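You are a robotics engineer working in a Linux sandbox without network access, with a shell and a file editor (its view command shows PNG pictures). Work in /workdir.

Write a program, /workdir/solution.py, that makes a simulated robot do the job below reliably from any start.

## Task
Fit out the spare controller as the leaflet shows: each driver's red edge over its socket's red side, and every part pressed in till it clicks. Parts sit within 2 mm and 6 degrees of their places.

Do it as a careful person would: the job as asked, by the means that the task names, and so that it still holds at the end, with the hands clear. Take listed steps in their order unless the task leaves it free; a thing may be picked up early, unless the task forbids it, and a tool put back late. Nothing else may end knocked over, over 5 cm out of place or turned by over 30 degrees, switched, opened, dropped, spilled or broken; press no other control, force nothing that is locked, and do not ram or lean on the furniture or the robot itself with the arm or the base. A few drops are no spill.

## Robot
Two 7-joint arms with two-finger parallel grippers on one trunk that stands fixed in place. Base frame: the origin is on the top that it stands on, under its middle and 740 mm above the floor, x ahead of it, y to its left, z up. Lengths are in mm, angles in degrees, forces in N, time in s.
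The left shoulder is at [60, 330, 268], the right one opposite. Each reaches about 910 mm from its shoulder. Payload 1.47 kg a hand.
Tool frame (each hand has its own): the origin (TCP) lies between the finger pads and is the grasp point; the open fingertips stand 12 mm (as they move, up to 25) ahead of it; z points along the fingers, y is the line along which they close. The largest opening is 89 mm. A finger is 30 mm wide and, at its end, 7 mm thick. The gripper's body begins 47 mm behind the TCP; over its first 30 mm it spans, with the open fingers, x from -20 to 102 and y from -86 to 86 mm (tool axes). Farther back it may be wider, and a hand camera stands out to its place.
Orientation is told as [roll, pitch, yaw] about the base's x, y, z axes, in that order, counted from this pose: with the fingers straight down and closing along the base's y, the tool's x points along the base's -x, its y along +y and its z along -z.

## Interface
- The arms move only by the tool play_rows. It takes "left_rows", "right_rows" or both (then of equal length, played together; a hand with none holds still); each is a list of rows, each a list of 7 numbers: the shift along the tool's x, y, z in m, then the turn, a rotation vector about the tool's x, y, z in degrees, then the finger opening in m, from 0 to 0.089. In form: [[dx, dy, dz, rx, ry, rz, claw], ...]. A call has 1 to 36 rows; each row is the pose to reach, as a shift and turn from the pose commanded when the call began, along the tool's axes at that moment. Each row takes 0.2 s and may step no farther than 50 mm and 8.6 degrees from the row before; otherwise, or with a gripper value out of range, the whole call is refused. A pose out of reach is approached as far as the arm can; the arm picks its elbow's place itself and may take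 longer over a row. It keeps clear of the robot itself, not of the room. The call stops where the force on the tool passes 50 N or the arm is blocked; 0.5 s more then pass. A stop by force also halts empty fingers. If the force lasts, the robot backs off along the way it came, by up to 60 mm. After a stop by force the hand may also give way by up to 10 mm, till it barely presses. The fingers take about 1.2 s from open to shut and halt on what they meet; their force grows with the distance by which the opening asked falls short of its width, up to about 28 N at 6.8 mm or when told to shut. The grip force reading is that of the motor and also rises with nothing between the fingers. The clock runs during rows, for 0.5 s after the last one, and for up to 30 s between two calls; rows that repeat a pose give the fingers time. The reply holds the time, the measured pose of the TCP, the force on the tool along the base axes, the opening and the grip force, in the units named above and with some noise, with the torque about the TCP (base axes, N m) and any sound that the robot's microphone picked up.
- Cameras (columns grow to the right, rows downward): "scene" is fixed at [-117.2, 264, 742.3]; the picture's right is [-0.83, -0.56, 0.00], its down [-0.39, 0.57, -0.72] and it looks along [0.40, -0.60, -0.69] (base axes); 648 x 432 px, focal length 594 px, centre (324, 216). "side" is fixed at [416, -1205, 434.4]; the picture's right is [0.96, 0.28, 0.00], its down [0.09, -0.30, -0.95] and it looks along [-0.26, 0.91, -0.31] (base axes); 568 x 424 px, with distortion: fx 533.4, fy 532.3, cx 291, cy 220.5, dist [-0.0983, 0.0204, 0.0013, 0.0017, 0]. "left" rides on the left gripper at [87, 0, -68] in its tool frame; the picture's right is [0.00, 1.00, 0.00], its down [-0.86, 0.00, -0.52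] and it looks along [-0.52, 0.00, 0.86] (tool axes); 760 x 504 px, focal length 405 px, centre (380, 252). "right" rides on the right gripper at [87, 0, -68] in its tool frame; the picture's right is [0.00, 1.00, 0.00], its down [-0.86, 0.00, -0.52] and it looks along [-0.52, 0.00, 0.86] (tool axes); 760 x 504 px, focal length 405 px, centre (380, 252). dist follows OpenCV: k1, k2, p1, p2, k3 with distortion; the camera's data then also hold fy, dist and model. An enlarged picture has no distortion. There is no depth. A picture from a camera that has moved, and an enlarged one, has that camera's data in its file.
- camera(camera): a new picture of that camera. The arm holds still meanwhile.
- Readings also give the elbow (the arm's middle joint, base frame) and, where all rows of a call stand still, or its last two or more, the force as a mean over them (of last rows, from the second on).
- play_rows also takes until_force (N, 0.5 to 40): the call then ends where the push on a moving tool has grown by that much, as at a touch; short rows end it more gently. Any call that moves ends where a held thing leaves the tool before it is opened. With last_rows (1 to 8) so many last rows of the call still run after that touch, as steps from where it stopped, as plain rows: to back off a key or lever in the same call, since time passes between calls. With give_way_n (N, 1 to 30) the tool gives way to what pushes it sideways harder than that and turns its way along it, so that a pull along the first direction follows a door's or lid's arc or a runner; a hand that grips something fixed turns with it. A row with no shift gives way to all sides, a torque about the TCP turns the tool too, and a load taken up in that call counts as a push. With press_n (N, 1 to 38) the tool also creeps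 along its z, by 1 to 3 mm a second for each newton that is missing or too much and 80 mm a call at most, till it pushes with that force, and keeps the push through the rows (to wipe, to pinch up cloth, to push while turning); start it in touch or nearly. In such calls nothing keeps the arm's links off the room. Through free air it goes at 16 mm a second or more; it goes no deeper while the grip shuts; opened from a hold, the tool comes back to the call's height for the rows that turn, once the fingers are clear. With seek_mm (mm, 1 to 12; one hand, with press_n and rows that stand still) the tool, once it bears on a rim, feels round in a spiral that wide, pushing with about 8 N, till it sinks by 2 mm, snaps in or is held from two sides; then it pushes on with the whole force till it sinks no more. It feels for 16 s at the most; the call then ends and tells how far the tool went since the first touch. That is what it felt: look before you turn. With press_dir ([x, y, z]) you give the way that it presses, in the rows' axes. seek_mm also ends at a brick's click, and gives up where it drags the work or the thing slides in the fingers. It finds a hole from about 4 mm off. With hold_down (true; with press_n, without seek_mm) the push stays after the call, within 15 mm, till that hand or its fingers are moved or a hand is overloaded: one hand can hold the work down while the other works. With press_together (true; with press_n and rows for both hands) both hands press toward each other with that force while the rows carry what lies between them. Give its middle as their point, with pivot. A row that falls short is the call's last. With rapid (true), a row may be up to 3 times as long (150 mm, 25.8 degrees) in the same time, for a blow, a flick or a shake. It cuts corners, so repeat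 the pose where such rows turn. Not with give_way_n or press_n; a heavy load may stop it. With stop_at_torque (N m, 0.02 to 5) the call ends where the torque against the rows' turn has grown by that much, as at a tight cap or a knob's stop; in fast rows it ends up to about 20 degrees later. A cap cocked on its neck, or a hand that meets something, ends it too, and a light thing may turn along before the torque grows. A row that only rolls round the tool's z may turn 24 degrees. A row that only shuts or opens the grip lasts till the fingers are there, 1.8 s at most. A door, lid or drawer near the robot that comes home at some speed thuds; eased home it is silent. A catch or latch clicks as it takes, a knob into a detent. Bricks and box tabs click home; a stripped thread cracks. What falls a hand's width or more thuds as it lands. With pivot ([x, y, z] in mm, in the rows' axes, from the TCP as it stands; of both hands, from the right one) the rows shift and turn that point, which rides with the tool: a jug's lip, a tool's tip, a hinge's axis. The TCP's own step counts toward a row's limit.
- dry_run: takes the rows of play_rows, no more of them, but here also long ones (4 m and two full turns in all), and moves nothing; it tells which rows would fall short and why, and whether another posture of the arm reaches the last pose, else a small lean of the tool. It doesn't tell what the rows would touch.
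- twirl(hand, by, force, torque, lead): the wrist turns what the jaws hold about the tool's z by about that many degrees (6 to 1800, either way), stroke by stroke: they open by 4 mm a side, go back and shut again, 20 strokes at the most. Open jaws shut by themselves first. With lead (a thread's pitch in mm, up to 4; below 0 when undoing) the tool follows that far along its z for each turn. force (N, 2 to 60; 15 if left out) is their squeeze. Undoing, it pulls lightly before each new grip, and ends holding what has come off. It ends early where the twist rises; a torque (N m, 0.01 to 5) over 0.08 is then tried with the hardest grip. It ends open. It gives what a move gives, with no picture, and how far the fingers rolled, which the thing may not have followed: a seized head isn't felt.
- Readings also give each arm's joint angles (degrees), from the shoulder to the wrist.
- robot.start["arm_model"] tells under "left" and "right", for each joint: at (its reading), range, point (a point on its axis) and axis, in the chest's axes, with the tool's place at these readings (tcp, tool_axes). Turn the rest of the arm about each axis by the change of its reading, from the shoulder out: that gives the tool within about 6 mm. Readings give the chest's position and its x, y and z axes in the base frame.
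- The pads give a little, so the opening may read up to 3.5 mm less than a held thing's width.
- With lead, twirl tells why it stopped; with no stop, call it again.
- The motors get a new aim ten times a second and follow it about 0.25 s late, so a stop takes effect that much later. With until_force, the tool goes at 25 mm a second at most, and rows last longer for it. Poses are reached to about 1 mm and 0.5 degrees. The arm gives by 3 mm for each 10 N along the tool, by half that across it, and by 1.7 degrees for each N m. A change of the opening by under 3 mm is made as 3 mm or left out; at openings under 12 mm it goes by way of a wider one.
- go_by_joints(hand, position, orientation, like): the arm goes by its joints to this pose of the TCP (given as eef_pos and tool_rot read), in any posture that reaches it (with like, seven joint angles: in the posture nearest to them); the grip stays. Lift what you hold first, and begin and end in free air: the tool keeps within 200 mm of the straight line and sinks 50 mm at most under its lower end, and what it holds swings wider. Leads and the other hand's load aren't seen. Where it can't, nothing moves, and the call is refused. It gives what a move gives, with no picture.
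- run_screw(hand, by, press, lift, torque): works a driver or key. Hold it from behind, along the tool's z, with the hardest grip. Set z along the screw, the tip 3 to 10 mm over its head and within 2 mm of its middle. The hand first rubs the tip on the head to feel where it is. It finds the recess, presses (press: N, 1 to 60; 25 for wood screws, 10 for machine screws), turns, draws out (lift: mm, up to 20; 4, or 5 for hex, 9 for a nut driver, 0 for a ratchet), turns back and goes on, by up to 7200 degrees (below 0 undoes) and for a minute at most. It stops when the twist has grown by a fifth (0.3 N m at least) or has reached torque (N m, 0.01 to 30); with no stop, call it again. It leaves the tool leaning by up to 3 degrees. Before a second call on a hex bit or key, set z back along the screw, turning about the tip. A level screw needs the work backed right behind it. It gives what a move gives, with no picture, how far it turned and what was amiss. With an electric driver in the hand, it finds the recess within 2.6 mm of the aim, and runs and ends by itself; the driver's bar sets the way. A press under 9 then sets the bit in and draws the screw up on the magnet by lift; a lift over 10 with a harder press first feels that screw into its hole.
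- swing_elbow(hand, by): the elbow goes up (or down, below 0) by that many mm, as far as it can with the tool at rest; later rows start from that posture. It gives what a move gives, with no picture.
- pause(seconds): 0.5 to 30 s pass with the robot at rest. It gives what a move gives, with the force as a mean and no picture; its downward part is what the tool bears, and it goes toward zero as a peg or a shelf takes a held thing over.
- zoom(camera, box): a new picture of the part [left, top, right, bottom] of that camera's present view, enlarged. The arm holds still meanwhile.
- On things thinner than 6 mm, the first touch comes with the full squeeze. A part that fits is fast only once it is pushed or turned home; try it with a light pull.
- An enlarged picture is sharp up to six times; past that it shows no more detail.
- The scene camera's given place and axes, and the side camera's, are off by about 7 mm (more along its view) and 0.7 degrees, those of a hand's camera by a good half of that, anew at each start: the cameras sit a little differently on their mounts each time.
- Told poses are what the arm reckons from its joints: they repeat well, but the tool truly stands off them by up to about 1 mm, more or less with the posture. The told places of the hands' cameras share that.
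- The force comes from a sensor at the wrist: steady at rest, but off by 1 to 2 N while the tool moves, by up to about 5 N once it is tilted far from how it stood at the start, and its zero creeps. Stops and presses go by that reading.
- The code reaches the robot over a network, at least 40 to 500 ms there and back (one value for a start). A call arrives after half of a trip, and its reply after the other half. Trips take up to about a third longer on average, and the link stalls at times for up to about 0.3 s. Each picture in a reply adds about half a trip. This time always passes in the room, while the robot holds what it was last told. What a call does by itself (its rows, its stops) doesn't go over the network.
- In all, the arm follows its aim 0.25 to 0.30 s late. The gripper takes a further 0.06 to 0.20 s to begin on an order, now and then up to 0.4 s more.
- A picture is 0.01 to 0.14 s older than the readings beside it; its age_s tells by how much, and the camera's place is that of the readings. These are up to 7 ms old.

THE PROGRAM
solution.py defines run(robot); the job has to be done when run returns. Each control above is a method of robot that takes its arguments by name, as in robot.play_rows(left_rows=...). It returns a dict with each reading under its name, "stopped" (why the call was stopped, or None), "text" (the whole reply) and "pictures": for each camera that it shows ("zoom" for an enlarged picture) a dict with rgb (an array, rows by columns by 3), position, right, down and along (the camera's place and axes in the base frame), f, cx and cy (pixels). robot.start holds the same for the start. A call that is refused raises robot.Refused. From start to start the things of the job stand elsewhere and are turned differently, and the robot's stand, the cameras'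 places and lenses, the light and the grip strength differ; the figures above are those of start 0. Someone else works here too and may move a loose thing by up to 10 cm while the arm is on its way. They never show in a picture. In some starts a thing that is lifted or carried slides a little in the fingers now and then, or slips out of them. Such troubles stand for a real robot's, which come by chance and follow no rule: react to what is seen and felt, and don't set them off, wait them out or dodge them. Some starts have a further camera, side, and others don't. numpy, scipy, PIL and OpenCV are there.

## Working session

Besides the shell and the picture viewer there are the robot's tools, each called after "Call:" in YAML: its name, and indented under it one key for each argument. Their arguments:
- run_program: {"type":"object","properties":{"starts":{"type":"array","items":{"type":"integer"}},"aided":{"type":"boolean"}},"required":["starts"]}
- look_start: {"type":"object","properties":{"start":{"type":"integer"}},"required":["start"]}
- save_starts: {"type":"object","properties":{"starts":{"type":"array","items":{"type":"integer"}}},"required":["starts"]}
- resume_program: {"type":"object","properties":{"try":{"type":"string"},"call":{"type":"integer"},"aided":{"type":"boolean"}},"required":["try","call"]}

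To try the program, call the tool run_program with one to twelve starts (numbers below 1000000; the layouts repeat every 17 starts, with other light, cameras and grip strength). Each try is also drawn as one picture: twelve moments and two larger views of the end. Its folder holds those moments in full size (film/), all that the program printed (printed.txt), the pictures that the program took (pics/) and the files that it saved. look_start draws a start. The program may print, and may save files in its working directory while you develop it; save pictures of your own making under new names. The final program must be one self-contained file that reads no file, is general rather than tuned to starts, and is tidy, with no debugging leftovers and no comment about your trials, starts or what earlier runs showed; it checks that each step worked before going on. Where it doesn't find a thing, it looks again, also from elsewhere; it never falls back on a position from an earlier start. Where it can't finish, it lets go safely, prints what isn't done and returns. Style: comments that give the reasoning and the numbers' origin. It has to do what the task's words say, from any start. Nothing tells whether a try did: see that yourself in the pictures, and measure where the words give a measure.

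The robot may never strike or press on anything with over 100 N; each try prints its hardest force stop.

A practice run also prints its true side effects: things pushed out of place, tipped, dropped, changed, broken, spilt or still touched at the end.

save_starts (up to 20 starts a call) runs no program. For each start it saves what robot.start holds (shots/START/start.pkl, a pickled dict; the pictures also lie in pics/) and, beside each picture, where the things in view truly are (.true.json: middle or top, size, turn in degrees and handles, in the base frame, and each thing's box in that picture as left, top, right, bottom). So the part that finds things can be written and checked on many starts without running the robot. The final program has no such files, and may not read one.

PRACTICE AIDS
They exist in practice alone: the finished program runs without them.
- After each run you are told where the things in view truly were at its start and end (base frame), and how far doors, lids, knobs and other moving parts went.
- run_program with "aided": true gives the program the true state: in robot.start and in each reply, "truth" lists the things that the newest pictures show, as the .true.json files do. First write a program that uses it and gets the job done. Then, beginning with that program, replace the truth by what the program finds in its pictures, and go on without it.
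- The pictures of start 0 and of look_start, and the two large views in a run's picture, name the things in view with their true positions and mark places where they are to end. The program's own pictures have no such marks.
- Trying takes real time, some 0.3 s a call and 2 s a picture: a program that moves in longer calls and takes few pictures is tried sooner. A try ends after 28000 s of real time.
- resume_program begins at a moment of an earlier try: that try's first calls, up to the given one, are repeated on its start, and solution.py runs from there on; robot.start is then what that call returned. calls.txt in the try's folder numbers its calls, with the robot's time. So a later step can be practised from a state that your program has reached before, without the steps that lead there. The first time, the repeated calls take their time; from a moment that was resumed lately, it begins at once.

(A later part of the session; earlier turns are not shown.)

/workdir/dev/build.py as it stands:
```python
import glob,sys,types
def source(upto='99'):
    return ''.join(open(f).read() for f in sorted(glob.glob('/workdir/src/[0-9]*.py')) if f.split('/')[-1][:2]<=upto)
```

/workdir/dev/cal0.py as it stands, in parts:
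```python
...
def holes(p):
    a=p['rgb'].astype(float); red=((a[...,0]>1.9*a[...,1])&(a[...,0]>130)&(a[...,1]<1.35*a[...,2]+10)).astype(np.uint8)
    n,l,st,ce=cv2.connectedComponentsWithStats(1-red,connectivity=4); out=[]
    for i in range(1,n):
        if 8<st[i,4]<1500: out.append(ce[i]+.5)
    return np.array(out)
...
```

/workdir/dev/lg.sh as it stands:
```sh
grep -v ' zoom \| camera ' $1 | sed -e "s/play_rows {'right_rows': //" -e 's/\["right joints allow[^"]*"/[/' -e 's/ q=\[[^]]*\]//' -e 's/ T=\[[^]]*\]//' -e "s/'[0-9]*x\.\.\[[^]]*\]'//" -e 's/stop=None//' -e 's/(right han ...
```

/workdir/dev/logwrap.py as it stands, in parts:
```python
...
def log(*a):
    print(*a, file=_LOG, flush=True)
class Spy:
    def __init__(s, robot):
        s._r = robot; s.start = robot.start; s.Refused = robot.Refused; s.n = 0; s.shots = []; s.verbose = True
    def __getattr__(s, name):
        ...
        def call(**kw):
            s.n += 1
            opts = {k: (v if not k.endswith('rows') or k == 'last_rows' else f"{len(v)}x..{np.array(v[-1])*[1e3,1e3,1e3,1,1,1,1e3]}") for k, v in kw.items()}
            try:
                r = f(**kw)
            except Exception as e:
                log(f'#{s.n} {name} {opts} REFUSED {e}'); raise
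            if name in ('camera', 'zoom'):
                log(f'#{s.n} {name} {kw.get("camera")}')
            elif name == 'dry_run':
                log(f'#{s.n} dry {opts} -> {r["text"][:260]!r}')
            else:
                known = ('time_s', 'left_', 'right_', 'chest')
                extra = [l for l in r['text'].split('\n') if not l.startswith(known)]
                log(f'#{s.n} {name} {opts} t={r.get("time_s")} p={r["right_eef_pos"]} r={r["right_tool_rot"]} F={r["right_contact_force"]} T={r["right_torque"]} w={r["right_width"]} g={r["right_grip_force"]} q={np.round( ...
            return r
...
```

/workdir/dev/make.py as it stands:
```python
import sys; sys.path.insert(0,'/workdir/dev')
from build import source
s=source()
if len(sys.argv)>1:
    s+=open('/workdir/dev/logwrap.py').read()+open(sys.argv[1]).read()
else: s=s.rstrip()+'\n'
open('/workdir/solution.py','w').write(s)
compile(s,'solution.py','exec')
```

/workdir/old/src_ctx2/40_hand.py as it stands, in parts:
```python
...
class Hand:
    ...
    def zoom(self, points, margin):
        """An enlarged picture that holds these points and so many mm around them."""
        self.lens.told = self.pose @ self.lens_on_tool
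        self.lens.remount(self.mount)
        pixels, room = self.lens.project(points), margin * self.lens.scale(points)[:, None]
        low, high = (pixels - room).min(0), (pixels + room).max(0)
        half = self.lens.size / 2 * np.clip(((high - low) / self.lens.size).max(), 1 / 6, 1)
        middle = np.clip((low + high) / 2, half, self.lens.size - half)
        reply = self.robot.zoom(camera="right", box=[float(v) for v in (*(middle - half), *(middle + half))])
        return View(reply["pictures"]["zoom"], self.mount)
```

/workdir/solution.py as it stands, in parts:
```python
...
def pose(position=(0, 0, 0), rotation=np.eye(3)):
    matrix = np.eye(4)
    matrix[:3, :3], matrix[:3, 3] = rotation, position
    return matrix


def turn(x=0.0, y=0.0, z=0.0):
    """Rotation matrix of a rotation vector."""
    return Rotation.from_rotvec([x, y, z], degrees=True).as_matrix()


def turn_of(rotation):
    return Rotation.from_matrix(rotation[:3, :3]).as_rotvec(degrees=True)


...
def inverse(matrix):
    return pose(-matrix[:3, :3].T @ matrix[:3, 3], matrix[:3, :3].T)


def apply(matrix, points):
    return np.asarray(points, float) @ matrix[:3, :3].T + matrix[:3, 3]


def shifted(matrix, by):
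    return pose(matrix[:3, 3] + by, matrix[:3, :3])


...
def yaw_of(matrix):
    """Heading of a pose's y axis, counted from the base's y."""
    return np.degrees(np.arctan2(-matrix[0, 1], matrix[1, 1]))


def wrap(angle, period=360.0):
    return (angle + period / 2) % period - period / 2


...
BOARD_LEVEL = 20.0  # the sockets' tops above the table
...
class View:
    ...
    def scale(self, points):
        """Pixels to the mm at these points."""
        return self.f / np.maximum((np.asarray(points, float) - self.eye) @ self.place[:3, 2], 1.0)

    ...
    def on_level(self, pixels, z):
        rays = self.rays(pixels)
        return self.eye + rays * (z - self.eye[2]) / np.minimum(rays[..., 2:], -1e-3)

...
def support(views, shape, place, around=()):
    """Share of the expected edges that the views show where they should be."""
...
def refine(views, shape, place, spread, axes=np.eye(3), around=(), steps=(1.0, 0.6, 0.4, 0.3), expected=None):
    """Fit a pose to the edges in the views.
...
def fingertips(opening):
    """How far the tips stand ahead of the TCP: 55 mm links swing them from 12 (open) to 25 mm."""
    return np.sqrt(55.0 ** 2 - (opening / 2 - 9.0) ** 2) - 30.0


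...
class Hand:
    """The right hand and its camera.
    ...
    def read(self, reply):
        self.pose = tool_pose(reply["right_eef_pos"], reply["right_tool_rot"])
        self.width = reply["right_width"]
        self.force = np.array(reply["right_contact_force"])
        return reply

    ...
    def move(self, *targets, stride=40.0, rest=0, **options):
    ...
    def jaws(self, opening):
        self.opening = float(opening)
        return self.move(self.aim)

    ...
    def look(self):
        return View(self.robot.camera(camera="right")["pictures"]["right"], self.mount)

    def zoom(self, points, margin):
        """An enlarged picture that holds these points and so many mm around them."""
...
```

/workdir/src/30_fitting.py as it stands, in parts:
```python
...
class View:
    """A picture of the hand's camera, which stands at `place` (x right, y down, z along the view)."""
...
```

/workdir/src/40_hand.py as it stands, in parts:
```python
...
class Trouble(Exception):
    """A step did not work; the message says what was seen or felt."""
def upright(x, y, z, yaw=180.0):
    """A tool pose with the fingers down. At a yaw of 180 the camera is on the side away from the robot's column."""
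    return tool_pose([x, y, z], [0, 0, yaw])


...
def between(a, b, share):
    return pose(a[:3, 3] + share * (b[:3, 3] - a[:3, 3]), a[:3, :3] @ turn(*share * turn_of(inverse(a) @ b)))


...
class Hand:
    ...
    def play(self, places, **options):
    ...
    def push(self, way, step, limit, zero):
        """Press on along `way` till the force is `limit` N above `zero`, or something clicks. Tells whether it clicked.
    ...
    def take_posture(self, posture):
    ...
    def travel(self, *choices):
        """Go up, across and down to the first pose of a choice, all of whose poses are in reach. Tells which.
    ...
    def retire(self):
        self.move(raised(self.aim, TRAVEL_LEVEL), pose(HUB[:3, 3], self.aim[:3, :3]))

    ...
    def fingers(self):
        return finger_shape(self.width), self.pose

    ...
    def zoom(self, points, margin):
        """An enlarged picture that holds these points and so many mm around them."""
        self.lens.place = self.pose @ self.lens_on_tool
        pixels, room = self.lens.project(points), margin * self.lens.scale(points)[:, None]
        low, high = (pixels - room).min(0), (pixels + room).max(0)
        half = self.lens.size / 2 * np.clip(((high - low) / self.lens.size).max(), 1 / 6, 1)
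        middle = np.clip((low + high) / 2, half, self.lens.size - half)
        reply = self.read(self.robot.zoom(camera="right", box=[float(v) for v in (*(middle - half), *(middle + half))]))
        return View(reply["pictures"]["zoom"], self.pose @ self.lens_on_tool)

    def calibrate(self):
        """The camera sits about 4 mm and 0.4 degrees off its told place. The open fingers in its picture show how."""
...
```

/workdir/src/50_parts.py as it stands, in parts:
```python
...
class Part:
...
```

```bash
cd /workdir && cat > src/60_search.py <<'E'
# ---------------------------------------------------------------- finding things

WORK_AREA = (20, -760), (540, -10)  # the table within the right arm's reach, as corners in x and y
# The first lookout shows nearly all of it; the others show its ends, and things from another side.
LOOKOUTS = [upright(*place) for place in ((385, -380, 265), (350, -540, 220), (350, -210, 220), (440, -380, 290))]
# Hue (degrees), saturation and greatest brightness of each paint, with the table balanced to a white of 1.
COLOURS = {"blue": ((200, 245), (0.45, 1), 9), "gold": ((31, 46), (0.6, 1), 9), "yellow": ((44, 62), (0.55, 1), 9),
           "orange": ((17, 31), (0.62, 1), 9), "red": ((-12, 12), (0.5, 1), 9), "green": ((115, 175), (0.25, 1), 0.75),
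           "black": ((-180, 180), (0, 0.3), 0.42)}


def patches(view, paint, level, least):
    """Patches of a paint of at least so many mm2, largest first, as rectangles on a level: middle, sides, yaw."""
    rows, columns = np.indices(view.rgb.shape[:2])
    points = view.on_level(np.dstack([columns, rows]), level)
    table = np.all((points[..., :2] > WORK_AREA[0]) & (points[..., :2] < WORK_AREA[1]), axis=-1)
    bright = table & (view.smooth.sum(-1) > 0.6 * np.median(view.smooth[table].sum(-1)))
    balanced = view.smooth / np.median(view.smooth[bright], axis=0)
    hue, saturation, value = cv2.split(cv2.cvtColor(balanced.astype(np.float32), cv2.COLOR_RGB2HSV))
    hues, (palest, fullest), brightest = COLOURS[paint]
    mask = table & (np.abs(wrap(hue - np.mean(hues))) <= np.ptp(hues) / 2)
    mask &= (saturation >= palest) & (saturation <= fullest) & (value < brightest)
    count, labels = cv2.connectedComponents(cv2.morphologyEx(mask.astype(np.uint8), cv2.MORPH_CLOSE, np.ones((4, 4))))
    areas = np.bincount(labels.ravel(), view.scale(points).ravel() ** -2.0, count)
    found = []
    for label in sorted(np.flatnonzero(areas[1:] > least) + 1, key=lambda label: -areas[label]):
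        middle, sides, yaw = cv2.minAreaRect(points[labels == label][:, :2].astype(np.float32))
        found.append((np.array([*middle, level]), sorted(sides), wrap(yaw + 90 * (sides[0] > sides[1]), 180)))
    return found


def covers(shape, place, points, margin):
    """Whether any of the points lies within so many mm of a thing's outline on the table."""
    local = apply(inverse(place), points)[..., :2]
    return np.any(np.all((local > shape.corners[0, :2] - margin) & (local < shape.corners[-1, :2] + margin), axis=-1))


def board_guesses(view):
    """The circuit board is the largest green patch, 114 by 150 mm; its middle is 28 mm behind the sockets."""
    for middle, sides, yaw in patches(view, "green", BOARD_LEVEL - 8.5, 3000)[:1]:
        yield [pose(middle, turn(z=yaw + end + off)) @ pose([28, 0, 8.5]) for end in (0, 180) for off in (-2, 0, 2)]


def part_guesses(view, kind):
    """For each patch that could be such a part, the poses in which it might stand there."""
    if kind is BRIDGE:
        # The fan splits its orange top into halves that lie 112 mm apart.
        for (one, *_), (two, *_) in itertools.combinations(patches(view, "orange", kind.level + 24.8, 600), 2):
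            if 80 < np.linalg.norm(one - two) < 130:
                yaw = np.degrees(np.arctan2(one[0] - two[0], two[1] - one[1]))
                yield [pose((one + two) / 2 - [0, 0, 24.8], turn(z=yaw + off)) for off in (-3, -1.5, 0, 1.5, 3)]
        return
    rise = 0.6 * kind.top
    for middle, sides, _ in patches(view, kind.paint, kind.level + rise, 150 if kind is RELAY else 25):
        if sides[1] < (70 if kind is RELAY else 45) and sides[0] > (10 if kind is RELAY else 2):
            yield [pose(middle - [0, 0, rise], turn(z=yaw)) for yaw in np.arange(-90, kind.period - 90, 10)]


E
cat > src/70_job.py <<'E'
# ---------------------------------------------------------------- the job

SURE = 0.5  # right fits find 0.6 to 0.9 of the edges that they expect, wrong ones less than 0.4
LOOK_RISE = 33.0  # from this far above a grip, the camera sees the whole part in front of the fingers


class Job:
    def __init__(self, robot):
        self.hand = Hand(robot)
        self.parts = [Part(*step) for step in LEAFLET]
        self.board = None
        self.held = None  # the pose of the part in the fingers, in the tool frame

    def goal(self, part):
        return self.board @ part.seat

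    def fitted(self):
        return [(part.shape, self.goal(part)) for part in self.parts if part.home]

    # Looking

    def survey(self):
        """Find the board and all loose parts anew, from as many lookouts as it takes."""
        loose = [part for part in self.parts if not part.home]
        for part in loose:
            part.place = None
        for lookout in LOOKOUTS:
            self.hand.travel([lookout])
            self.hand.jaws(0)  # shut fingers hide only the robot's own foot
            view = self.hand.look()
            if self.board is None:
                for guesses in board_guesses(view):
                    self.board = self.identify(BOARD, guesses, 12, 3.0)
            if self.board is None:
                continue
            for kind in dict.fromkeys(part.kind for part in reversed(loose)):
                self.search(view, kind, [part for part in loose if part.kind is kind and part.place is None])
            if all(part.place is not None for part in loose):
                return

    def search(self, view, kind, wanted):
        for guesses in part_guesses(view, kind):
            if not wanted:
                break
            known = [(part.shape, part.place) for part in self.parts if part.place is not None]
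            taken = kind is not BRIDGE and any(covers(*thing, guesses[0][:3, 3], 3) for thing in [(BOARD, self.board), *known])
            place = None if taken else self.identify(kind.shape, guesses, 10, kind.depth)
            if place is not None:
                # Either way round fits a part with two like ends; take the way that needs the lesser turn.
                yaw = yaw_of(self.board) + wrap(yaw_of(place) - yaw_of(self.board), kind.period)
                wanted.pop(0).place = pose(place[:3, 3], turn(z=yaw))

    def identify(self, shape, guesses, radius, depth):
        """The pose of an upright thing near the guesses, from an enlarged picture; None if it isn't there."""
        view = self.hand.zoom(apply(guesses[0], shape.corners), radius + 6)
        place, score = locate(view, shape, guesses, radius, [3, 3, depth, 0.2, 0.2, 6], around=[self.hand.fingers()])
        return place if score > SURE else None

    def measure(self, part, radius):
        """Fit the held part and the board in one picture, so that the camera's errors drop out between them."""
        hand = self.hand
        place = hand.pose @ self.held
        view = hand.zoom(np.r_[apply(place, part.shape.corners), apply(self.goal(part), part.shape.corners)], 14)
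        tilts = (0, -5, 5, -10, 10) if radius > 3 else (0,)  # between flat pads a part can only turn about y
        place, score = locate(view, part.shape, [place @ pose(rotation=turn(y=tilt)) for tilt in tilts], radius,
                              [1.5, 1.5, 1.5, 0.3, 3 if radius > 3 else 1, 0.3], hand.pose[:3, :3], [hand.fingers()])
        if score < SURE:
            raise Trouble("it is not seen in the fingers")
        self.sight_board(view, [(part.shape, place)])
        self.held = inverse(hand.pose) @ place
        return view

    def sight_board(self, view, around):
        board, score = locate(view, BOARD, [self.board], 4, [2, 2, 2, 0.3, 0.3, 0.5],
                              around=[self.hand.fingers(), *around, *self.fitted()])
        if score < SURE:
            raise Trouble("the board is not seen")
        self.board = board

    def standing(self, part):
        """How high the part stands above its seat, seen from close by; None if it isn't in its holes."""
        goal = self.goal(part)
        view = self.hand.zoom(apply(goal, part.shape.corners), 16)
        self.sight_board(view, [(part.shape, goal)])
        goal, around = self.goal(part), [self.hand.fingers(), (BOARD, self.board), *self.fitted()]
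        fits = [refine([view], part.shape, goal @ pose([0, 0, rise]), [0.15, 0.15, 2, 0.5, 0.5, 0.5], around=around,
                       steps=(0.6, 0.4, 0.3)) for rise in (0, 1, 2, 3.5)]
        scores = [support([view], part.shape, place, around) for place in fits]
        return (inverse(goal) @ fits[np.argmax(scores)])[2, 3] if max(scores) > SURE else None

    # Handling

    def pick(self, part):
        hand, kind = self.hand, part.kind
        hand.jaws(kind.width + 14)
        # Next to the robot's column the wrist has to lean away from it.
        grips = [kind.grip(lean) for lean in (0, 10, 20)]
        grip = grips[hand.travel(*[[shifted(part.place @ grip, [0, 0, LOOK_RISE]), shifted(part.place @ grip, [-4, 0, -2])]
                                   for grip in grips])]
        guesses = [pose([*part.place[:2, 3], kind.level], turn(z=yaw_of(part.place) + off)) for off in (0, -4, 4)]
        place = self.identify(part.shape, guesses, 9, kind.depth)
        if place is None:
            part.place = None
            raise Trouble("it is no longer where it was seen")
        part.place = place = pose(place[:3, 3], turn(z=yaw_of(place)))
        hand.move(shifted(place @ grip, [0, 0, kind.top - kind.bite + 5]))
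        if not hand.move(place @ grip, stride=5, until_force=5):
            part.place = None
            raise Trouble("the fingers met something on their way down")
        hand.jaws(0)
        if abs(hand.width - kind.width) > 2:
            part.place = None
            raise Trouble("the fingers did not close on it")
        # The pads have centred and squared it; its height and its place along them are as seen.
        seen = inverse(hand.pose) @ place
        self.held = pose(seen[:3, 3] * [1, 0, 1], inverse(grip)[:3, :3])
        hand.holding, part.place = kind.width, None
        hand.move(shifted(hand.aim, [0, 0, 12]), stride=3)

    def carry_to(self, place):
        """The tool's pose that brings the held part's origin to that of `place`, without turning the tool."""
        return pose(place[:3, 3] - self.hand.pose[:3, :3] @ self.held[:3, 3], self.hand.aim[:3, :3])

    def offset(self, part):
        return inverse(self.goal(part)) @ self.hand.pose @ self.held

    def hover(self, part):
        """Hold the part square to the board, its legs 12 mm over their holes."""
        hand = self.hand
        above = pose([0, 0, part.kind.legs + 12])
        for _ in range(3):
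            self.measure(part, 6)
            if np.linalg.norm(turn_of(self.offset(part)) * [1, 1, 2 if part.kind is BRIDGE else 1]) < 0.8:
                return
            hand.move(self.goal(part) @ above @ inverse(self.held), stride=10)

    def feel(self, part):
        """Rest the legs on the rim of their holes and look.

        A picture tells where along a ray the part is only roughly, but the touch gives its height exactly."""
        hand, kind = self.hand, part.kind
        down, zero = -self.board[:3, 2], hand.force
        hand.move(self.carry_to(self.goal(part) @ pose([0, kind.aside, kind.legs + 5])), stride=10)
        if hand.move(self.carry_to(self.goal(part) @ pose([0, kind.aside, kind.legs - 6])), stride=1.2, until_force=3):
            raise Trouble("its legs did not meet the socket")
        hand.push(down, 0.8, 2.5, zero)
        view = self.measure(part, 2)
        place = hand.pose @ self.held
        ray = place[:3, 3] - view.eye
        excess = self.offset(part)[2, 3] - kind.legs
        if abs(excess) > 4:
            raise Trouble("it met something other than its socket")
        self.held = inverse(hand.pose) @ shifted(place, ray * excess / (ray @ down))

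    def enter(self, part, seek):
        """Lower the legs into their holes; they run free till 1.7 mm above the seat. Tells whether they went in."""
        hand, legs = self.hand, part.kind.legs
        down = -self.board[:3, 2]
        hand.move(shifted(hand.aim, -4 * down))
        hand.move(self.carry_to(self.goal(part) @ pose([0, 0, legs + 2.5])))
        for force in (5, 10):
            hand.move(self.carry_to(self.goal(part) @ pose([0, 0, 2.2])), stride=1, until_force=force)
            if not 0.4 < legs - self.offset(part)[2, 3] < 2.5:
                break
        if seek and legs - self.offset(part)[2, 3] < 2.5:
            hand.play([hand.aim] * 3, press_n=10, seek_mm=2, press_dir=(down @ hand.aim[:3, :3]).tolist())
        return legs - self.offset(part)[2, 3] >= 2.5

    def insert(self, part):
        """Bring the held part into its holes, push it as far as the grip allows and let go. Tells whether it clicked."""
        hand, kind = self.hand, part.kind
        hand.travel([self.goal(part) @ pose([0, 0, rise]) @ inverse(self.held) for rise in (kind.legs + 12, -3)])
        zero = hand.force
        for attempt in range(6):
            self.hover(part)
            self.feel(part)
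            if self.enter(part, seek=attempt >= 2):
                break
            hand.move(shifted(hand.aim, [0, 0, 12]), stride=10)
        else:
            raise Trouble("its legs do not go in")
        # Parts begin to slide between the pads at about 23 N.
        clicked = hand.push(-self.board[:3, 2], 1.2, 16, zero) or self.offset(part)[2, 3] < 0.6
        self.let_go(kind)
        return clicked

    def let_go(self, kind):
        hand = self.hand
        hand.play([between(hand.aim, hand.pose, 0.8)])  # take off the load first
        hand.jaws(kind.width + 8)
        hand.move(shifted(hand.aim, [0, 0, LOOK_RISE]), stride=10)

    def press(self, part):
        """Push on the part's top with shut fingertips; a catch takes 35 N at the most."""
        hand, kind = self.hand, part.kind
        over = self.goal(part) @ upright(0, 0, kind.top + fingertips(0))
        down = -self.board[:3, 2]
        hand.jaws(0)
        hand.move(shifted(over, -10 * down), stride=15)
        zero = hand.force
        hand.move(shifted(over, 4 * down), stride=1.5, until_force=4)
        clicked = hand.push(down, 1.5, 38, zero)
        hand.move(shifted(over, -12 * down), stride=6)
        hand.move(shifted(self.goal(part) @ kind.grip(), -LOOK_RISE * down))
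        return clicked

    def make_way(self):
        """A bridge that stands over the board is in the way of every other part: set it down beside the board."""
        bridge = self.parts[-1]
        seats = [part.seat[:3, 3] + [x, 0, 0] for part in self.parts[:-1] if not part.home for x in (-10, 10)]
        if bridge.place is None or not seats or not covers(bridge.shape, bridge.place, apply(self.board, seats), 18):
            return
        self.pick(bridge)
        self.set_down(bridge)

    def set_down(self, part):
        """Stand the held part on the table beyond the board, as near to it as the other parts allow."""
        hand = self.hand
        others = np.array([other.place[:3, 3] for other in self.parts if other.place is not None]).reshape(-1, 3)
        spots = [pose([*apply(self.board, [x, y, 0])[:2], part.kind.legs], turn(z=yaw_of(self.board)))
                 for x in (75, 95, 115) for y in (0, 25, -25, 50, -50)]
        spot = next((spot for spot in spots if not covers(part.shape, spot, others, 35)), spots[0])
        hand.travel([shifted(spot, [0, 0, rise]) @ inverse(self.held) for rise in (10, -4)])
        hand.move(shifted(hand.aim, [0, 0, -18]), stride=2, until_force=4)
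        part.place = pose([*(hand.pose @ self.held)[:2, 3], part.kind.legs], spot[:3, :3])
        self.let_go(part.kind)

    def fit(self, part):
        if part.place is None:
            self.survey()
        if part.place is None:
            raise Trouble("it is not found")
        self.make_way()
        self.pick(part)
        clicked = self.insert(part)
        for _ in range(2):
            rise = self.standing(part)
            if rise is None:
                raise Trouble("it is not seen in its holes")
            if clicked and rise < 0.9:
                break
            clicked = self.press(part) or rise < 0.9
        part.home = True

    def run(self):
        hand = self.hand
        hand.retire()
        hand.take_posture(POSTURES[0])
        hand.travel([LOOKOUTS[0]])
        hand.calibrate()
        for part in self.parts:
            for _ in range(3):
                try:
                    self.fit(part)
                    break
                except Trouble as trouble:
                    print(f"{part.name}: {trouble}")
                    if hand.holding:
                        return
                    hand.jaws(part.kind.width + 14)
            else:
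                break
        hand.retire()


def run(robot):
    job = Job(robot)
    job.run()
    left = [part.name for part in job.parts if not part.home]
    print("Not done: " + ", ".join(left) if left else "All ten parts are pressed home.")
E
cat > dev/trace.py <<'E'
import traceback as _tb
_shots=[]
def _fmt(a):
    if isinstance(a,Part): return a.name
    if isinstance(a,Kind): return a.name
    if isinstance(a,np.ndarray) and a.shape==(4,4): return f'{a[:3,3]}{turn_of(a)}'
    if isinstance(a,(View,Shape,list)): return type(a).__name__
    if isinstance(a,float): return f'{a:.2f}'
    return str(a)
def _wrap(cls,name,after=None):
    f=getattr(cls,name)
    def g(self,*a,**k):
        log('>>',name,*map(_fmt,a))
        try: r=f(self,*a,**k)
        except Trouble as e:
            log('<< TROUBLE',name,e); raise
        log('<<',name,_fmt(r),after(self,*a) if after else '')
        return r
    setattr(cls,name,g)
_locate=locate
def locate(view,shape,guesses,radius,*a,**k):
    t=_time.process_time(); p,s=_locate(view,shape,guesses,radius,*a,**k)
    log(f'   locate pic{_spy.npic} n={len(shape.low)} g={len(guesses)} r={radius} -> {_fmt(p)} s={s:.2f} d={p[:3,3]-guesses[0][:3,3]} cpu={_time.process_time()-t:.1f}')
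    _shots.append((_spy.npic,view.f,view.centre,view.place,view.size,shape.low,shape.high,shape.paints,shape.radii,p,s))
    return p,s
_off=lambda j,p,*a:'off '+_fmt(j.offset(p))
for _n in [n for n in vars(Job) if not n.startswith('_') and n not in ('goal','fitted','offset','carry_to','identify','search','sight_board','run')]:
    _wrap(Job,_n,_off if _n in ('measure','feel','enter') else (lambda j,p,*a:'held '+_fmt(j.held)) if _n=='pick' else None)
_wrap(Hand,'calibrate',lambda h:_fmt(h.lens_on_tool))
_run=run
def run(robot):
    global _spy
    _spy=Spy(robot)
    try: _run(_spy)
    except Exception:
        log(_tb.format_exc()); print(_tb.format_exc()[-300:])
    _pickle.dump(_shots,open('fits.pkl','wb'))
E
python3 - <<'E'
p='/workdir/dev/logwrap.py'; s=open(p).read()
s=s.replace("s.n = 0;","s.n = 0; s.npic = 0;").replace("""                log(f'#{s.n} {name} {kw.get("camera")}')""","""                s.npic = s.n; log(f'#{s.n} {name} {kw.get("camera")}')""")
open(p,'w').write(s)
E
python3 dev/make.py dev/trace.py; wc -l solution.py
```

```text
1048 solution.py
```

Call:
run_program:
  starts: [0]

```text
start 0: the program ran to its end; ended at 20 s after 10 calls; force stops 0; side effects: none; picture: runs/015_start0/film.png
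truly, at the start (base frame, mm): blue stepper driver middle [137.0, -131.0, 16.0], turned -90.0 degrees; blue stepper driver middle [188.0, -80.0, 16.0], turned -90.0 degrees; blue stepper driver middle [241.0, -130.0, 16.0], turned -90.0 degrees; gold stepper driver middle [189.0, -130.0, 16.0], turned -90.0 degrees; gold stepper driver middle [136.0, -81.0, 16.0], turned -90.0 degrees; red fuse middle [283.0, -473.0, 15.0], turned -108.0 degrees; blue fuse middle [195.0, -444.0, 15.0], turned -108.0 degrees; yellow fuse middle [239.0, -458.0, 15.0], turned -108.0 degrees; bed relay middle [326.0, -487.0, 22.0], turned -108.0 degrees; fan bridge middle [391.0, -396.0, 22.0], turned -91.0 degrees; carriage leaflet middle [549.0, 188.0, 133.0], turned -90.0 degrees; carriage wheel middle [230.0, -12.0, 17.0], turned -90.0 degrees; thumb nut middle [266.0, 160.0, 41.0], turned -90.0 degrees; wheel stand middle [230.0, -12.0, 9.0], turned -90.0 degrees; carriage wheel middle [266.0, 160.0, 19.0], turned -90.0 degrees; front plate middle [236.0, 188.0, 38.0], turned -90.0 degrees
truly, at the end (base frame, mm): blue stepper driver middle [137.0, -131.0, 16.0], turned -90.0 degrees; blue stepper driver middle [188.0, -80.0, 16.0], turned -90.0 degrees; blue stepper driver middle [241.0, -130.0, 16.0], turned -90.0 degrees; gold stepper driver middle [189.0, -130.0, 16.0], turned -90.0 degrees; gold stepper driver middle [136.0, -81.0, 16.0], turned -90.0 degrees; red fuse middle [283.0, -473.0, 15.0], turned -108.0 degrees; blue fuse middle [195.0, -444.0, 15.0], turned -108.0 degrees; yellow fuse middle [239.0, -458.0, 15.0], turned -108.0 degrees; bed relay middle [326.0, -487.0, 22.0], turned -108.0 degrees; fan bridge middle [391.0, -396.0, 22.0], turned -91.0 degrees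; controller leaflet middle [576.0, -372.0, 133.0], turned -92.0 degrees; carriage leaflet middle [549.0, 188.0, 133.0], turned -90.0 degrees; fuse stand middle [261.0, -466.0, 7.0], turned -108.0 degrees; carriage wheel middle [230.0, -12.0, 17.0], turned -90.0 degrees; thumb nut middle [266.0, 160.0, 41.0], turned -90.0 degrees; wheel stand middle [230.0, -12.0, 9.0], turned -90.0 degrees
ly = self.read(self.robot.zoom(camera="right", box=[float(v) for v in (*(middle - half), *(middle + half))]))
  File "solution.py", line 473, in read
    self.pose = tool_pose(reply["right_eef_pos"], reply["right_tool_rot"])
                          ~~~~~^^^^^^^^^^^^^^^^^
KeyError: 'right_eef_pos'
```

```bash
cd /workdir && python3 - <<'E'
p='/workdir/src/40_hand.py'; s=open(p).read()
s=s.replace('''reply = self.read(self.robot.zoom(camera="right", box=[float(v) for v in (*(middle - half), *(middle + half))]))
        return View(reply["pictures"]["zoom"], self.pose @ self.lens_on_tool)''','''reply = self.robot.zoom(camera="right", box=[float(v) for v in (*(middle - half), *(middle + half))])
        return View(reply["pictures"]["zoom"], self.lens.place)''')
open(p,'w').write(s)
E
python3 dev/make.py dev/trace.py; sh dev/lg.sh runs/015_start0/log.txt | head -20
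```

```text
#1 } t=4.1 p=[259.9, -330.8, 330.8] r=[0.0, -0.2, 0.0] F=[0.1, 0.0, 0.2] w=88.8 g=0.0  []
#2 go_by_joints {'hand': 'right', 'position': [260.0, -330.0, 330.0], 'orientation': [0.0, 0.0, 180.0], 'like': [95, -30, -80, 150, 125, -45, -110]} t=11.8 p=[260.1, -330.6, 330.5] r=[-0.1, 0.1, -180.
#3 dry {'right_rows': } -> 'every row is in reach'
#4 } t=14.7 p=[384.8, -379.0, 264.3] r=[0.3, -0.1, -179.9] F=[0.0, -0.1, 0.1] w=88.8 g=0.2  []
>> calibrate
   locate pic5 n=6 g=1 r=9 -> [ 387.52 -379.56  264.94][179.76   0.2   -0.25] s=0.75 d=[ 2.72 -0.56  0.64] cpu=0.0
<< calibrate True [ 83.5   -0.11 -66.39][-24.41 -24.36  87.67]
>> fit blue driver in socket X
>> survey
#6 dry {'right_rows': } -> 'every row is in reach'
#7 } t=16.6 p=[384.8, -379.1, 264.4] r=[0.3, -0.1, -180.0] F=[-0.1, -0.1, 0.0] w=88.8 g=0.0  []
#8 } t=18.7 p=[384.8, -379.1, 264.3] r=[0.3, -0.1, -179.9] F=[0.0, -0.1, 0.0] w=0.0 g=22.9  []
Traceback (most recent call last):
  File "solution.py", line 1045, in run
    try: _run(_spy)
         ~~~~^^^^^^
  File "solution.py", line 979, in run
    job.run()
    ~~~~~~~^^
  File "solution.py", line 965, in run
```

Call:
run_program:
  starts: [0]

```text
start 0: the program ran to its end; ended at 646 s after 507 calls; force stops 0; side effects: none; picture: runs/016_start0/film.png
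truly, at the start (base frame, mm): blue stepper driver middle [137.0, -131.0, 16.0], turned -90.0 degrees; blue stepper driver middle [188.0, -80.0, 16.0], turned -90.0 degrees; blue stepper driver middle [241.0, -130.0, 16.0], turned -90.0 degrees; gold stepper driver middle [189.0, -130.0, 16.0], turned -90.0 degrees; gold stepper driver middle [136.0, -81.0, 16.0], turned -90.0 degrees; red fuse middle [283.0, -473.0, 15.0], turned -108.0 degrees; blue fuse middle [195.0, -444.0, 15.0], turned -108.0 degrees; yellow fuse middle [239.0, -458.0, 15.0], turned -108.0 degrees; bed relay middle [326.0, -487.0, 22.0], turned -108.0 degrees; fan bridge middle [391.0, -396.0, 22.0], turned -91.0 degrees; carriage leaflet middle [549.0, 188.0, 133.0], turned -90.0 degrees; carriage wheel middle [230.0, -12.0, 17.0], turned -90.0 degrees; thumb nut middle [266.0, 160.0, 41.0], turned -90.0 degrees; wheel stand middle [230.0, -12.0, 9.0], turned -90.0 degrees; carriage wheel middle [266.0, 160.0, 19.0], turned -90.0 degrees; front plate middle [236.0, 188.0, 38.0], turned -90.0 degrees
truly, at the end (base frame, mm): blue stepper driver middle [277.0, -305.0, 26.0], turned -90.0 degrees; blue stepper driver middle [277.0, -247.0, 26.0], turned -90.0 degrees; blue stepper driver middle [277.0, -276.0, 26.0], turned -90.0 degrees; gold stepper driver middle [277.0, -363.0, 26.0], turned -90.0 degrees; gold stepper driver middle [277.0, -334.0, 26.0], turned -90.0 degrees; red fuse middle [221.0, -243.0, 24.0], turned -90.0 degrees; blue fuse middle [221.0, -281.0, 24.0], turned -90.0 degrees; yellow fuse middle [221.0, -319.0, 24.0], turned -90.0 degrees; bed relay middle [221.0, -358.0, 34.0], turned -90.0 degrees; fan bridge middle [391.0, -396.0, 22.0], turned -91.0 degrees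; carriage leaflet middle [549.0, 188.0, 133.0], turned -90.0 degrees; carriage wheel middle [230.0, -12.0, 17.0], turned -90.0 degrees; thumb nut middle [266.0, 160.0, 41.0], turned -90.0 degrees; wheel stand middle [230.0, -12.0, 9.0], turned -90.0 degrees; carriage wheel middle [266.0, 160.0, 19.0], turned -90.0 degrees; fuse stand middle [261.0, -466.0, 7.0], turned -108.0 degrees
blue driver in socket Z: it is no longer where it was seen
gold driver in socket E1: it slipped out of the fingers
relay in its socket: it is not seen in its holes
relay in its socket: it is not found
relay in its socket: it is not found
Not done: relay in its socket, fan bridge in its posts
```

```bash
cd /workdir; grep -v '^#' runs/016_start0/log.txt | grep -v '^>> \(measure\|hover\|feel\|enter\|let_go\|make_way\)' | cut -c1-170 | sed -n 1,150p
```

```text
>> calibrate
   locate pic5 n=6 g=1 r=9 -> [ 387.81 -381.29  265.35][-179.74   -0.03    0.09] s=0.75 d=[ 2.71 -0.59  0.65] cpu=0.0
<< calibrate True [ 83.5   -0.13 -66.39][-24.41 -24.36  87.66]
>> fit blue driver in socket X
>> survey
   locate pic10 n=112 g=6 r=12 -> [ 271.81 -305.05   20.97][ 0.1   0.56 -0.01] s=0.85 d=[2.13 1.57 0.97] cpu=2.0
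   locate pic11 n=6 g=5 r=10 -> [ 386.27 -396.14    6.63][  0.12  -0.01 178.84] s=0.75 d=[0.52 0.91 0.13] cpu=0.2
   locate pic12 n=3 g=18 r=10 -> [ 321.22 -487.29   12.73][  0.03   0.04 -18.13] s=0.87 d=[-0.59  0.76  0.03] cpu=0.2
   locate pic13 n=4 g=18 r=10 -> [ 233.84 -458.37   12.68][  0.01  -0.   -18.92] s=0.75 d=[ 2.48  0.59 -0.02] cpu=0.2
   locate pic14 n=4 g=18 r=10 -> [179.19 -76.43  12.71][ -0.01  -0.   -77.67] s=0.45 d=[-0.63  2.16  0.01] cpu=0.2
   locate pic15 n=4 g=18 r=10 -> [ 232.8  -127.13   12.7 ][  0.     0.   -78.08] s=0.42 d=[-0.2   2.47  0.  ] cpu=0.2
   locate pic16 n=4 g=18 r=10 -> [ 133.08 -132.16   12.69][ 0.   -0.   -0.51] s=0.42 d=[ 6.56 -2.76 -0.01] cpu=0.2
   locate pic17 n=4 g=18 r=10 -> [ 189.47 -444.03   12.67][  0.     0.03 -18.51] s=0.71 d=[ 0.69  1.05 -0.03] cpu=0.2
   locate pic18 n=4 g=18 r=10 -> [ 277.78 -472.67   12.67][  0.01   0.02 -19.26] s=0.72 d=[ 0.58 -3.15 -0.03] cpu=0.2
   locate pic19 n=27 g=36 r=10 -> [129.74 -79.75  11.25][-0.01  0.17  0.23] s=0.85 d=[3.96 0.12 1.25] cpu=1.0
   locate pic20 n=27 g=36 r=10 -> [ 182.84 -129.89   11.05][-0.05  0.2   0.24] s=0.90 d=[ 2.06 -0.49  1.05] cpu=1.0
   locate pic21 n=27 g=36 r=10 -> [182.54 -79.95  11.32][-0.04  0.21  0.23] s=0.92 d=[ 2.78 -1.42  1.32] cpu=1.0
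   locate pic22 n=27 g=36 r=10 -> [ 235.06 -129.55   10.56][-0.06  0.22  0.21] s=0.92 d=[2.11 0.01 0.56] cpu=1.0
   locate pic23 n=27 g=36 r=10 -> [ 130.18 -129.93   11.16][-0.02  0.14  0.29] s=0.83 d=[ 3.72 -0.58  1.16] cpu=1.1
<< survey None 
<< make_way None 
>> pick blue driver in socket X
   locate pic28 n=27 g=3 r=9 -> [186.52 -82.86   9.61][-0.04  0.09  0.31] s=0.94 d=[ 3.98 -2.91 -0.39] cpu=0.2
<< pick None held [ 1.69  0.   33.18][-179.32    0.     15.69]
>> insert blue driver in socket X
   locate pic35 n=27 g=5 r=6 -> [ 272.64 -246.68   38.79][0.23 0.85 0.2 ] s=0.90 d=[0.57 0.02 0.44] cpu=0.2
   locate pic35 n=112 g=1 r=4 -> [ 274.15 -305.92   20.11][-0.24  0.6   0.05] s=0.85 d=[ 2.35 -0.87 -0.86] cpu=0.2
<< measure View off [-1.66  1.17 18.92][0.47 0.24 0.16]
<< hover None 
   locate pic39 n=27 g=1 r=2 -> [ 274.1  -245.99   26.55][0.25 0.92 0.22] s=0.90 d=[ 0.16 -0.01  0.16] cpu=0.1
   locate pic39 n=112 g=1 r=4 -> [ 274.32 -306.5    20.2 ][-0.22  0.59  0.07] s=0.82 d=[ 0.17 -0.58  0.08] cpu=0.2
<< measure View off [-0.22  2.49  6.59][0.47 0.33 0.15]
<< feel None off [-0.84  2.49  6.05][0.47 0.33 0.15]
<< enter True off [-0.   -0.24  1.95][0.57 0.33 0.13]
<< let_go None 
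<< insert False 
>> standing blue driver in socket X
   locate pic52 n=112 g=1 r=4 -> [ 274.23 -306.41   20.19][-0.24  0.59  0.08] s=0.84 d=[-0.09  0.09 -0.01] cpu=0.2
<< standing 1.22 
>> press blue driver in socket X
<< press True 
>> standing blue driver in socket X
   locate pic65 n=112 g=1 r=4 -> [ 274.57 -306.57   20.06][-0.21  0.57  0.01] s=0.83 d=[ 0.34 -0.16 -0.13] cpu=0.1
<< standing 0.22 
<< fit None 
>> fit blue driver in socket Y
<< make_way None 
>> pick blue driver in socket Y
   locate pic69 n=27 g=3 r=9 -> [ 239.03 -132.32    9.35][-0.03  0.08  0.31] s=0.96 d=[ 3.98 -2.77 -0.65] cpu=0.2
<< pick None held [-0.11  0.   30.45][180.  -0.   0.]
>> insert blue driver in socket Y
   locate pic76 n=27 g=5 r=6 -> [ 275.25 -277.82   36.04][0.13 0.76 0.36] s=0.82 d=[ 0.83 -0.32 -2.21] cpu=0.2
   locate pic76 n=112 g=1 r=4 -> [ 274.29 -306.46   20.14][-0.22  0.58  0.09] s=0.87 d=[-0.28  0.11  0.08] cpu=0.3
<< measure View off [ 0.84 -0.42 16.02][0.35 0.18 0.27]
<< hover None 
   locate pic80 n=27 g=1 r=2 -> [ 274.22 -275.6    26.47][0.19 0.69 0.26] s=0.79 d=[-0.12 -0.08 -0.17] cpu=0.0
   locate pic80 n=112 g=1 r=4 -> [ 274.49 -306.68   19.88][-0.19  0.59 -0.  ] s=0.88 d=[ 0.2  -0.22 -0.26] cpu=0.2
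<< measure View off [-0.34  2.06  6.69][0.37 0.1  0.26]
<< feel None off [-0.87  2.06  6.05][0.37 0.1  0.26]
<< enter True off [ 0.37 -0.03  1.76][0.37 0.1  0.26]
<< let_go None 
<< insert False 
>> standing blue driver in socket Y
   locate pic93 n=112 g=1 r=4 -> [ 274.08 -306.62   19.73][-0.22  0.63  0.02] s=0.87 d=[-0.42  0.06 -0.15] cpu=0.2
<< standing 1.10 
>> press blue driver in socket Y
<< press True 
>> standing blue driver in socket Y
   locate pic105 n=112 g=1 r=4 -> [ 274.25 -306.63   19.96][-0.19  0.58  0.02] s=0.87 d=[ 0.18 -0.01  0.23] cpu=0.1
<< standing 0.22 
<< fit None 
>> fit blue driver in socket Z
<< make_way None 
>> pick blue driver in socket Z
   locate pic109 n=27 g=3 r=9 -> [ 136.5  -123.82    9.86][-0.01  0.   -8.12] s=0.10 d=[ 6.32  6.11 -0.14] cpu=0.2
<< TROUBLE pick it is no longer where it was seen
<< TROUBLE fit it is no longer where it was seen
>> fit blue driver in socket Z
>> survey
   locate pic115 n=6 g=5 r=10 -> [ 386.49 -396.86    6.46][  0.13   0.11 178.91] s=0.76 d=[ 0.54  1.54 -0.04] cpu=0.2
   locate pic116 n=3 g=18 r=10 -> [ 321.57 -488.09   12.73][  0.     0.03 -18.08] s=0.87 d=[-0.38  0.76  0.03] cpu=0.2
   locate pic117 n=4 g=18 r=10 -> [ 234.17 -459.31   12.68][  0.    -0.01 -18.64] s=0.75 d=[ 2.34  0.55 -0.02] cpu=0.2
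   locate pic118 n=4 g=18 r=10 -> [155.31 -95.98  12.7 ][-0.  -0.  38.3] s=0.48 d=[-8.71  2.73 -0.  ] cpu=0.2
   locate pic119 n=4 g=18 r=10 -> [ 189.83 -445.04   12.67][  0.01   0.02 -18.89] s=0.70 d=[ 0.97  1.42 -0.03] cpu=0.2
   locate pic120 n=4 g=18 r=10 -> [ 278.11 -473.55   12.67][  0.01   0.02 -19.  ] s=0.70 d=[ 0.38 -3.21 -0.03] cpu=0.2
   locate pic121 n=27 g=36 r=10 -> [130.   -81.29  10.76][-0.05  0.21  0.24] s=0.86 d=[ 2.25 -0.32  0.76] cpu=1.0
   locate pic122 n=27 g=36 r=10 -> [ 182.79 -131.02   10.38][-0.06  0.2   0.25] s=0.89 d=[3.36 0.4  0.38] cpu=1.0
   locate pic123 n=27 g=36 r=10 -> [167.21 -99.92  10.73][-0.07  0.22 -0.04] s=0.90 d=[ 3.25 -1.26  0.73] cpu=1.1
<< survey None 
<< make_way None 
>> pick blue driver in socket Z
   locate pic127 n=27 g=3 r=9 -> [ 171.31 -101.73    9.45][-0.02  0.08 -0.1 ] s=0.95 d=[ 4.1  -1.81 -0.55] cpu=0.1
<< pick None held [-0.5   0.   30.85][180.  -0.   0.]
>> insert blue driver in socket Z
   locate pic134 n=27 g=5 r=6 -> [ 276.47 -307.48   36.74][0.12 0.52 0.13] s=0.78 d=[ 1.89 -0.28 -0.92] cpu=0.2
   locate pic134 n=112 g=1 r=4 -> [ 274.68 -306.63   19.98][-0.17  0.54  0.09] s=0.88 d=[ 0.43 -0.    0.02] cpu=0.3
<< measure View off [ 1.63 -0.9  16.77][ 0.29 -0.02  0.04]
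<< hover None 
   locate pic138 n=27 g=1 r=2 -> [ 274.76 -304.95   26.37][0.06 0.73 0.12] s=0.79 d=[-0.11 -0.12 -0.07] cpu=0.0
   locate pic138 n=112 g=1 r=4 -> [ 274.48 -306.35   19.76][-0.22  0.54  0.11] s=0.88 d=[-0.2   0.29 -0.22] cpu=0.2
<< measure View off [0.21 1.37 6.61][0.27 0.2  0.01]
<< feel None off [-0.26  1.37  6.05][0.27 0.2  0.01]
<< enter True off [-0.22  0.14  1.54][0.37 0.2  0.01]
<< let_go None 
<< insert True 
>> standing blue driver in socket Z
   locate pic150 n=112 g=1 r=4 -> [ 274.26 -306.45   19.71][-0.2   0.5   0.07] s=0.85 d=[-0.22 -0.1  -0.05] cpu=0.2
<< standing 0.22 
<< fit None 
>> fit gold driver in socket E1
<< make_way None 
>> pick gold driver in socket E1
   locate pic156 n=27 g=3 r=9 -> [134.92 -83.11   9.9 ][-0.04  0.07  0.32] s=0.89 d=[ 4.93 -1.82 -0.1 ] cpu=0.1
<< TROUBLE pick it slipped out of the fingers
<< TROUBLE fit it slipped out of the fingers
>> fit gold driver in socket E1
>> survey
   locate pic166 n=6 g=5 r=10 -> [ 387.01 -396.68    6.59][  0.12   0.07 178.94] s=0.76 d=[0.62 0.93 0.09] cpu=0.2
   locate pic167 n=3 g=18 r=10 -> [ 322.14 -487.95   12.74][  0.01   0.03 -18.03] s=0.87 d=[-0.2   0.8   0.04] cpu=0.2
   locate pic168 n=4 g=18 r=10 -> [ 234.79 -459.15   12.68][  0.    -0.01 -18.59] s=0.74 d=[ 2.4   0.81 -0.02] cpu=0.2
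   locate pic169 n=4 g=18 r=10 -> [ 190.5  -444.9    12.67][  0.     0.02 -18.88] s=0.71 d=[ 0.85  1.11 -0.03] cpu=0.2
   locate pic170 n=4 g=18 r=10 -> [ 278.68 -473.42   12.67][  0.01   0.02 -19.15] s=0.71 d=[ 0.27 -4.07 -0.03] cpu=0.2
   locate pic171 n=27 g=36 r=10 -> [131.62 -80.3   10.73][-0.04  0.2  -1.98] s=0.86 d=[ 2.31 -0.53  0.73] cpu=1.0
   locate pic172 n=27 g=36 r=10 -> [ 183.24 -130.96   10.42][-0.06  0.21  0.36] s=0.89 d=[2.3  0.02 0.42] cpu=1.0
<< survey None 
<< make_way None 
>> pick gold driver in socket E1
   locate pic178 n=27 g=3 r=9 -> [136.39 -82.39   9.09][-0.02  0.04 -1.9 ] s=0.59 d=[ 4.77 -2.1  -0.91] cpu=0.1
<< pick None held [ 3.31  0.   34.64][-177.27    0.     31.26]
>> insert gold driver in socket E1
   locate pic185 n=27 g=5 r=6 -> [ 274.11 -335.74   36.91][0.1  0.77 0.03] s=0.76 d=[ 0.19 -0.34  0.93] cpu=0.2
   locate pic185 n=112 g=1 r=4 -> [ 273.88 -305.98   19.88][-0.14  0.66  0.19] s=0.83 d=[-0.38  0.47  0.17] cpu=0.3
<< measure View off [-0.06 -0.8  16.96][ 0.25  0.11 -0.16]
<< hover None 
   locate pic189 n=27 g=1 r=2 -> [ 274.4  -333.02   26.9 ][0.24 0.78 0.  ] s=0.82 d=[ 0.19 -0.03  0.09] cpu=0.1
   locate pic189 n=112 g=1 r=4 -> [ 274.14 -305.7    20.4 ][-0.06  0.61  0.14] s=0.81 d=[0.26 0.29 0.52] cpu=0.2
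<< measure View off [0.13 1.67 6.47][ 0.31  0.17 -0.14]
<< feel None off [-0.56  1.67  6.05][ 0.31  0.17 -0.14]
<< enter True off [ 0.08 -0.18  2.16][ 0.21  0.17 -0.1 ]
<< let_go None 
<< insert False 
>> standing gold driver in socket E1
   locate pic202 n=112 g=1 r=4 -> [ 274.03 -306.12   20.64][-0.1   0.61  0.11] s=0.86 d=[-0.12 -0.43  0.23] cpu=0.2
<< standing 1.27 
>> press gold driver in socket E1
<< press True 
>> standing gold driver in socket E1
   locate pic214 n=112 g=1 r=4 -> [ 273.98 -305.99   19.7 ][-0.13  0.59  0.02] s=0.83 d=[-0.05  0.14 -0.94] cpu=0.2
<< standing 0.11 
<< fit None 
```

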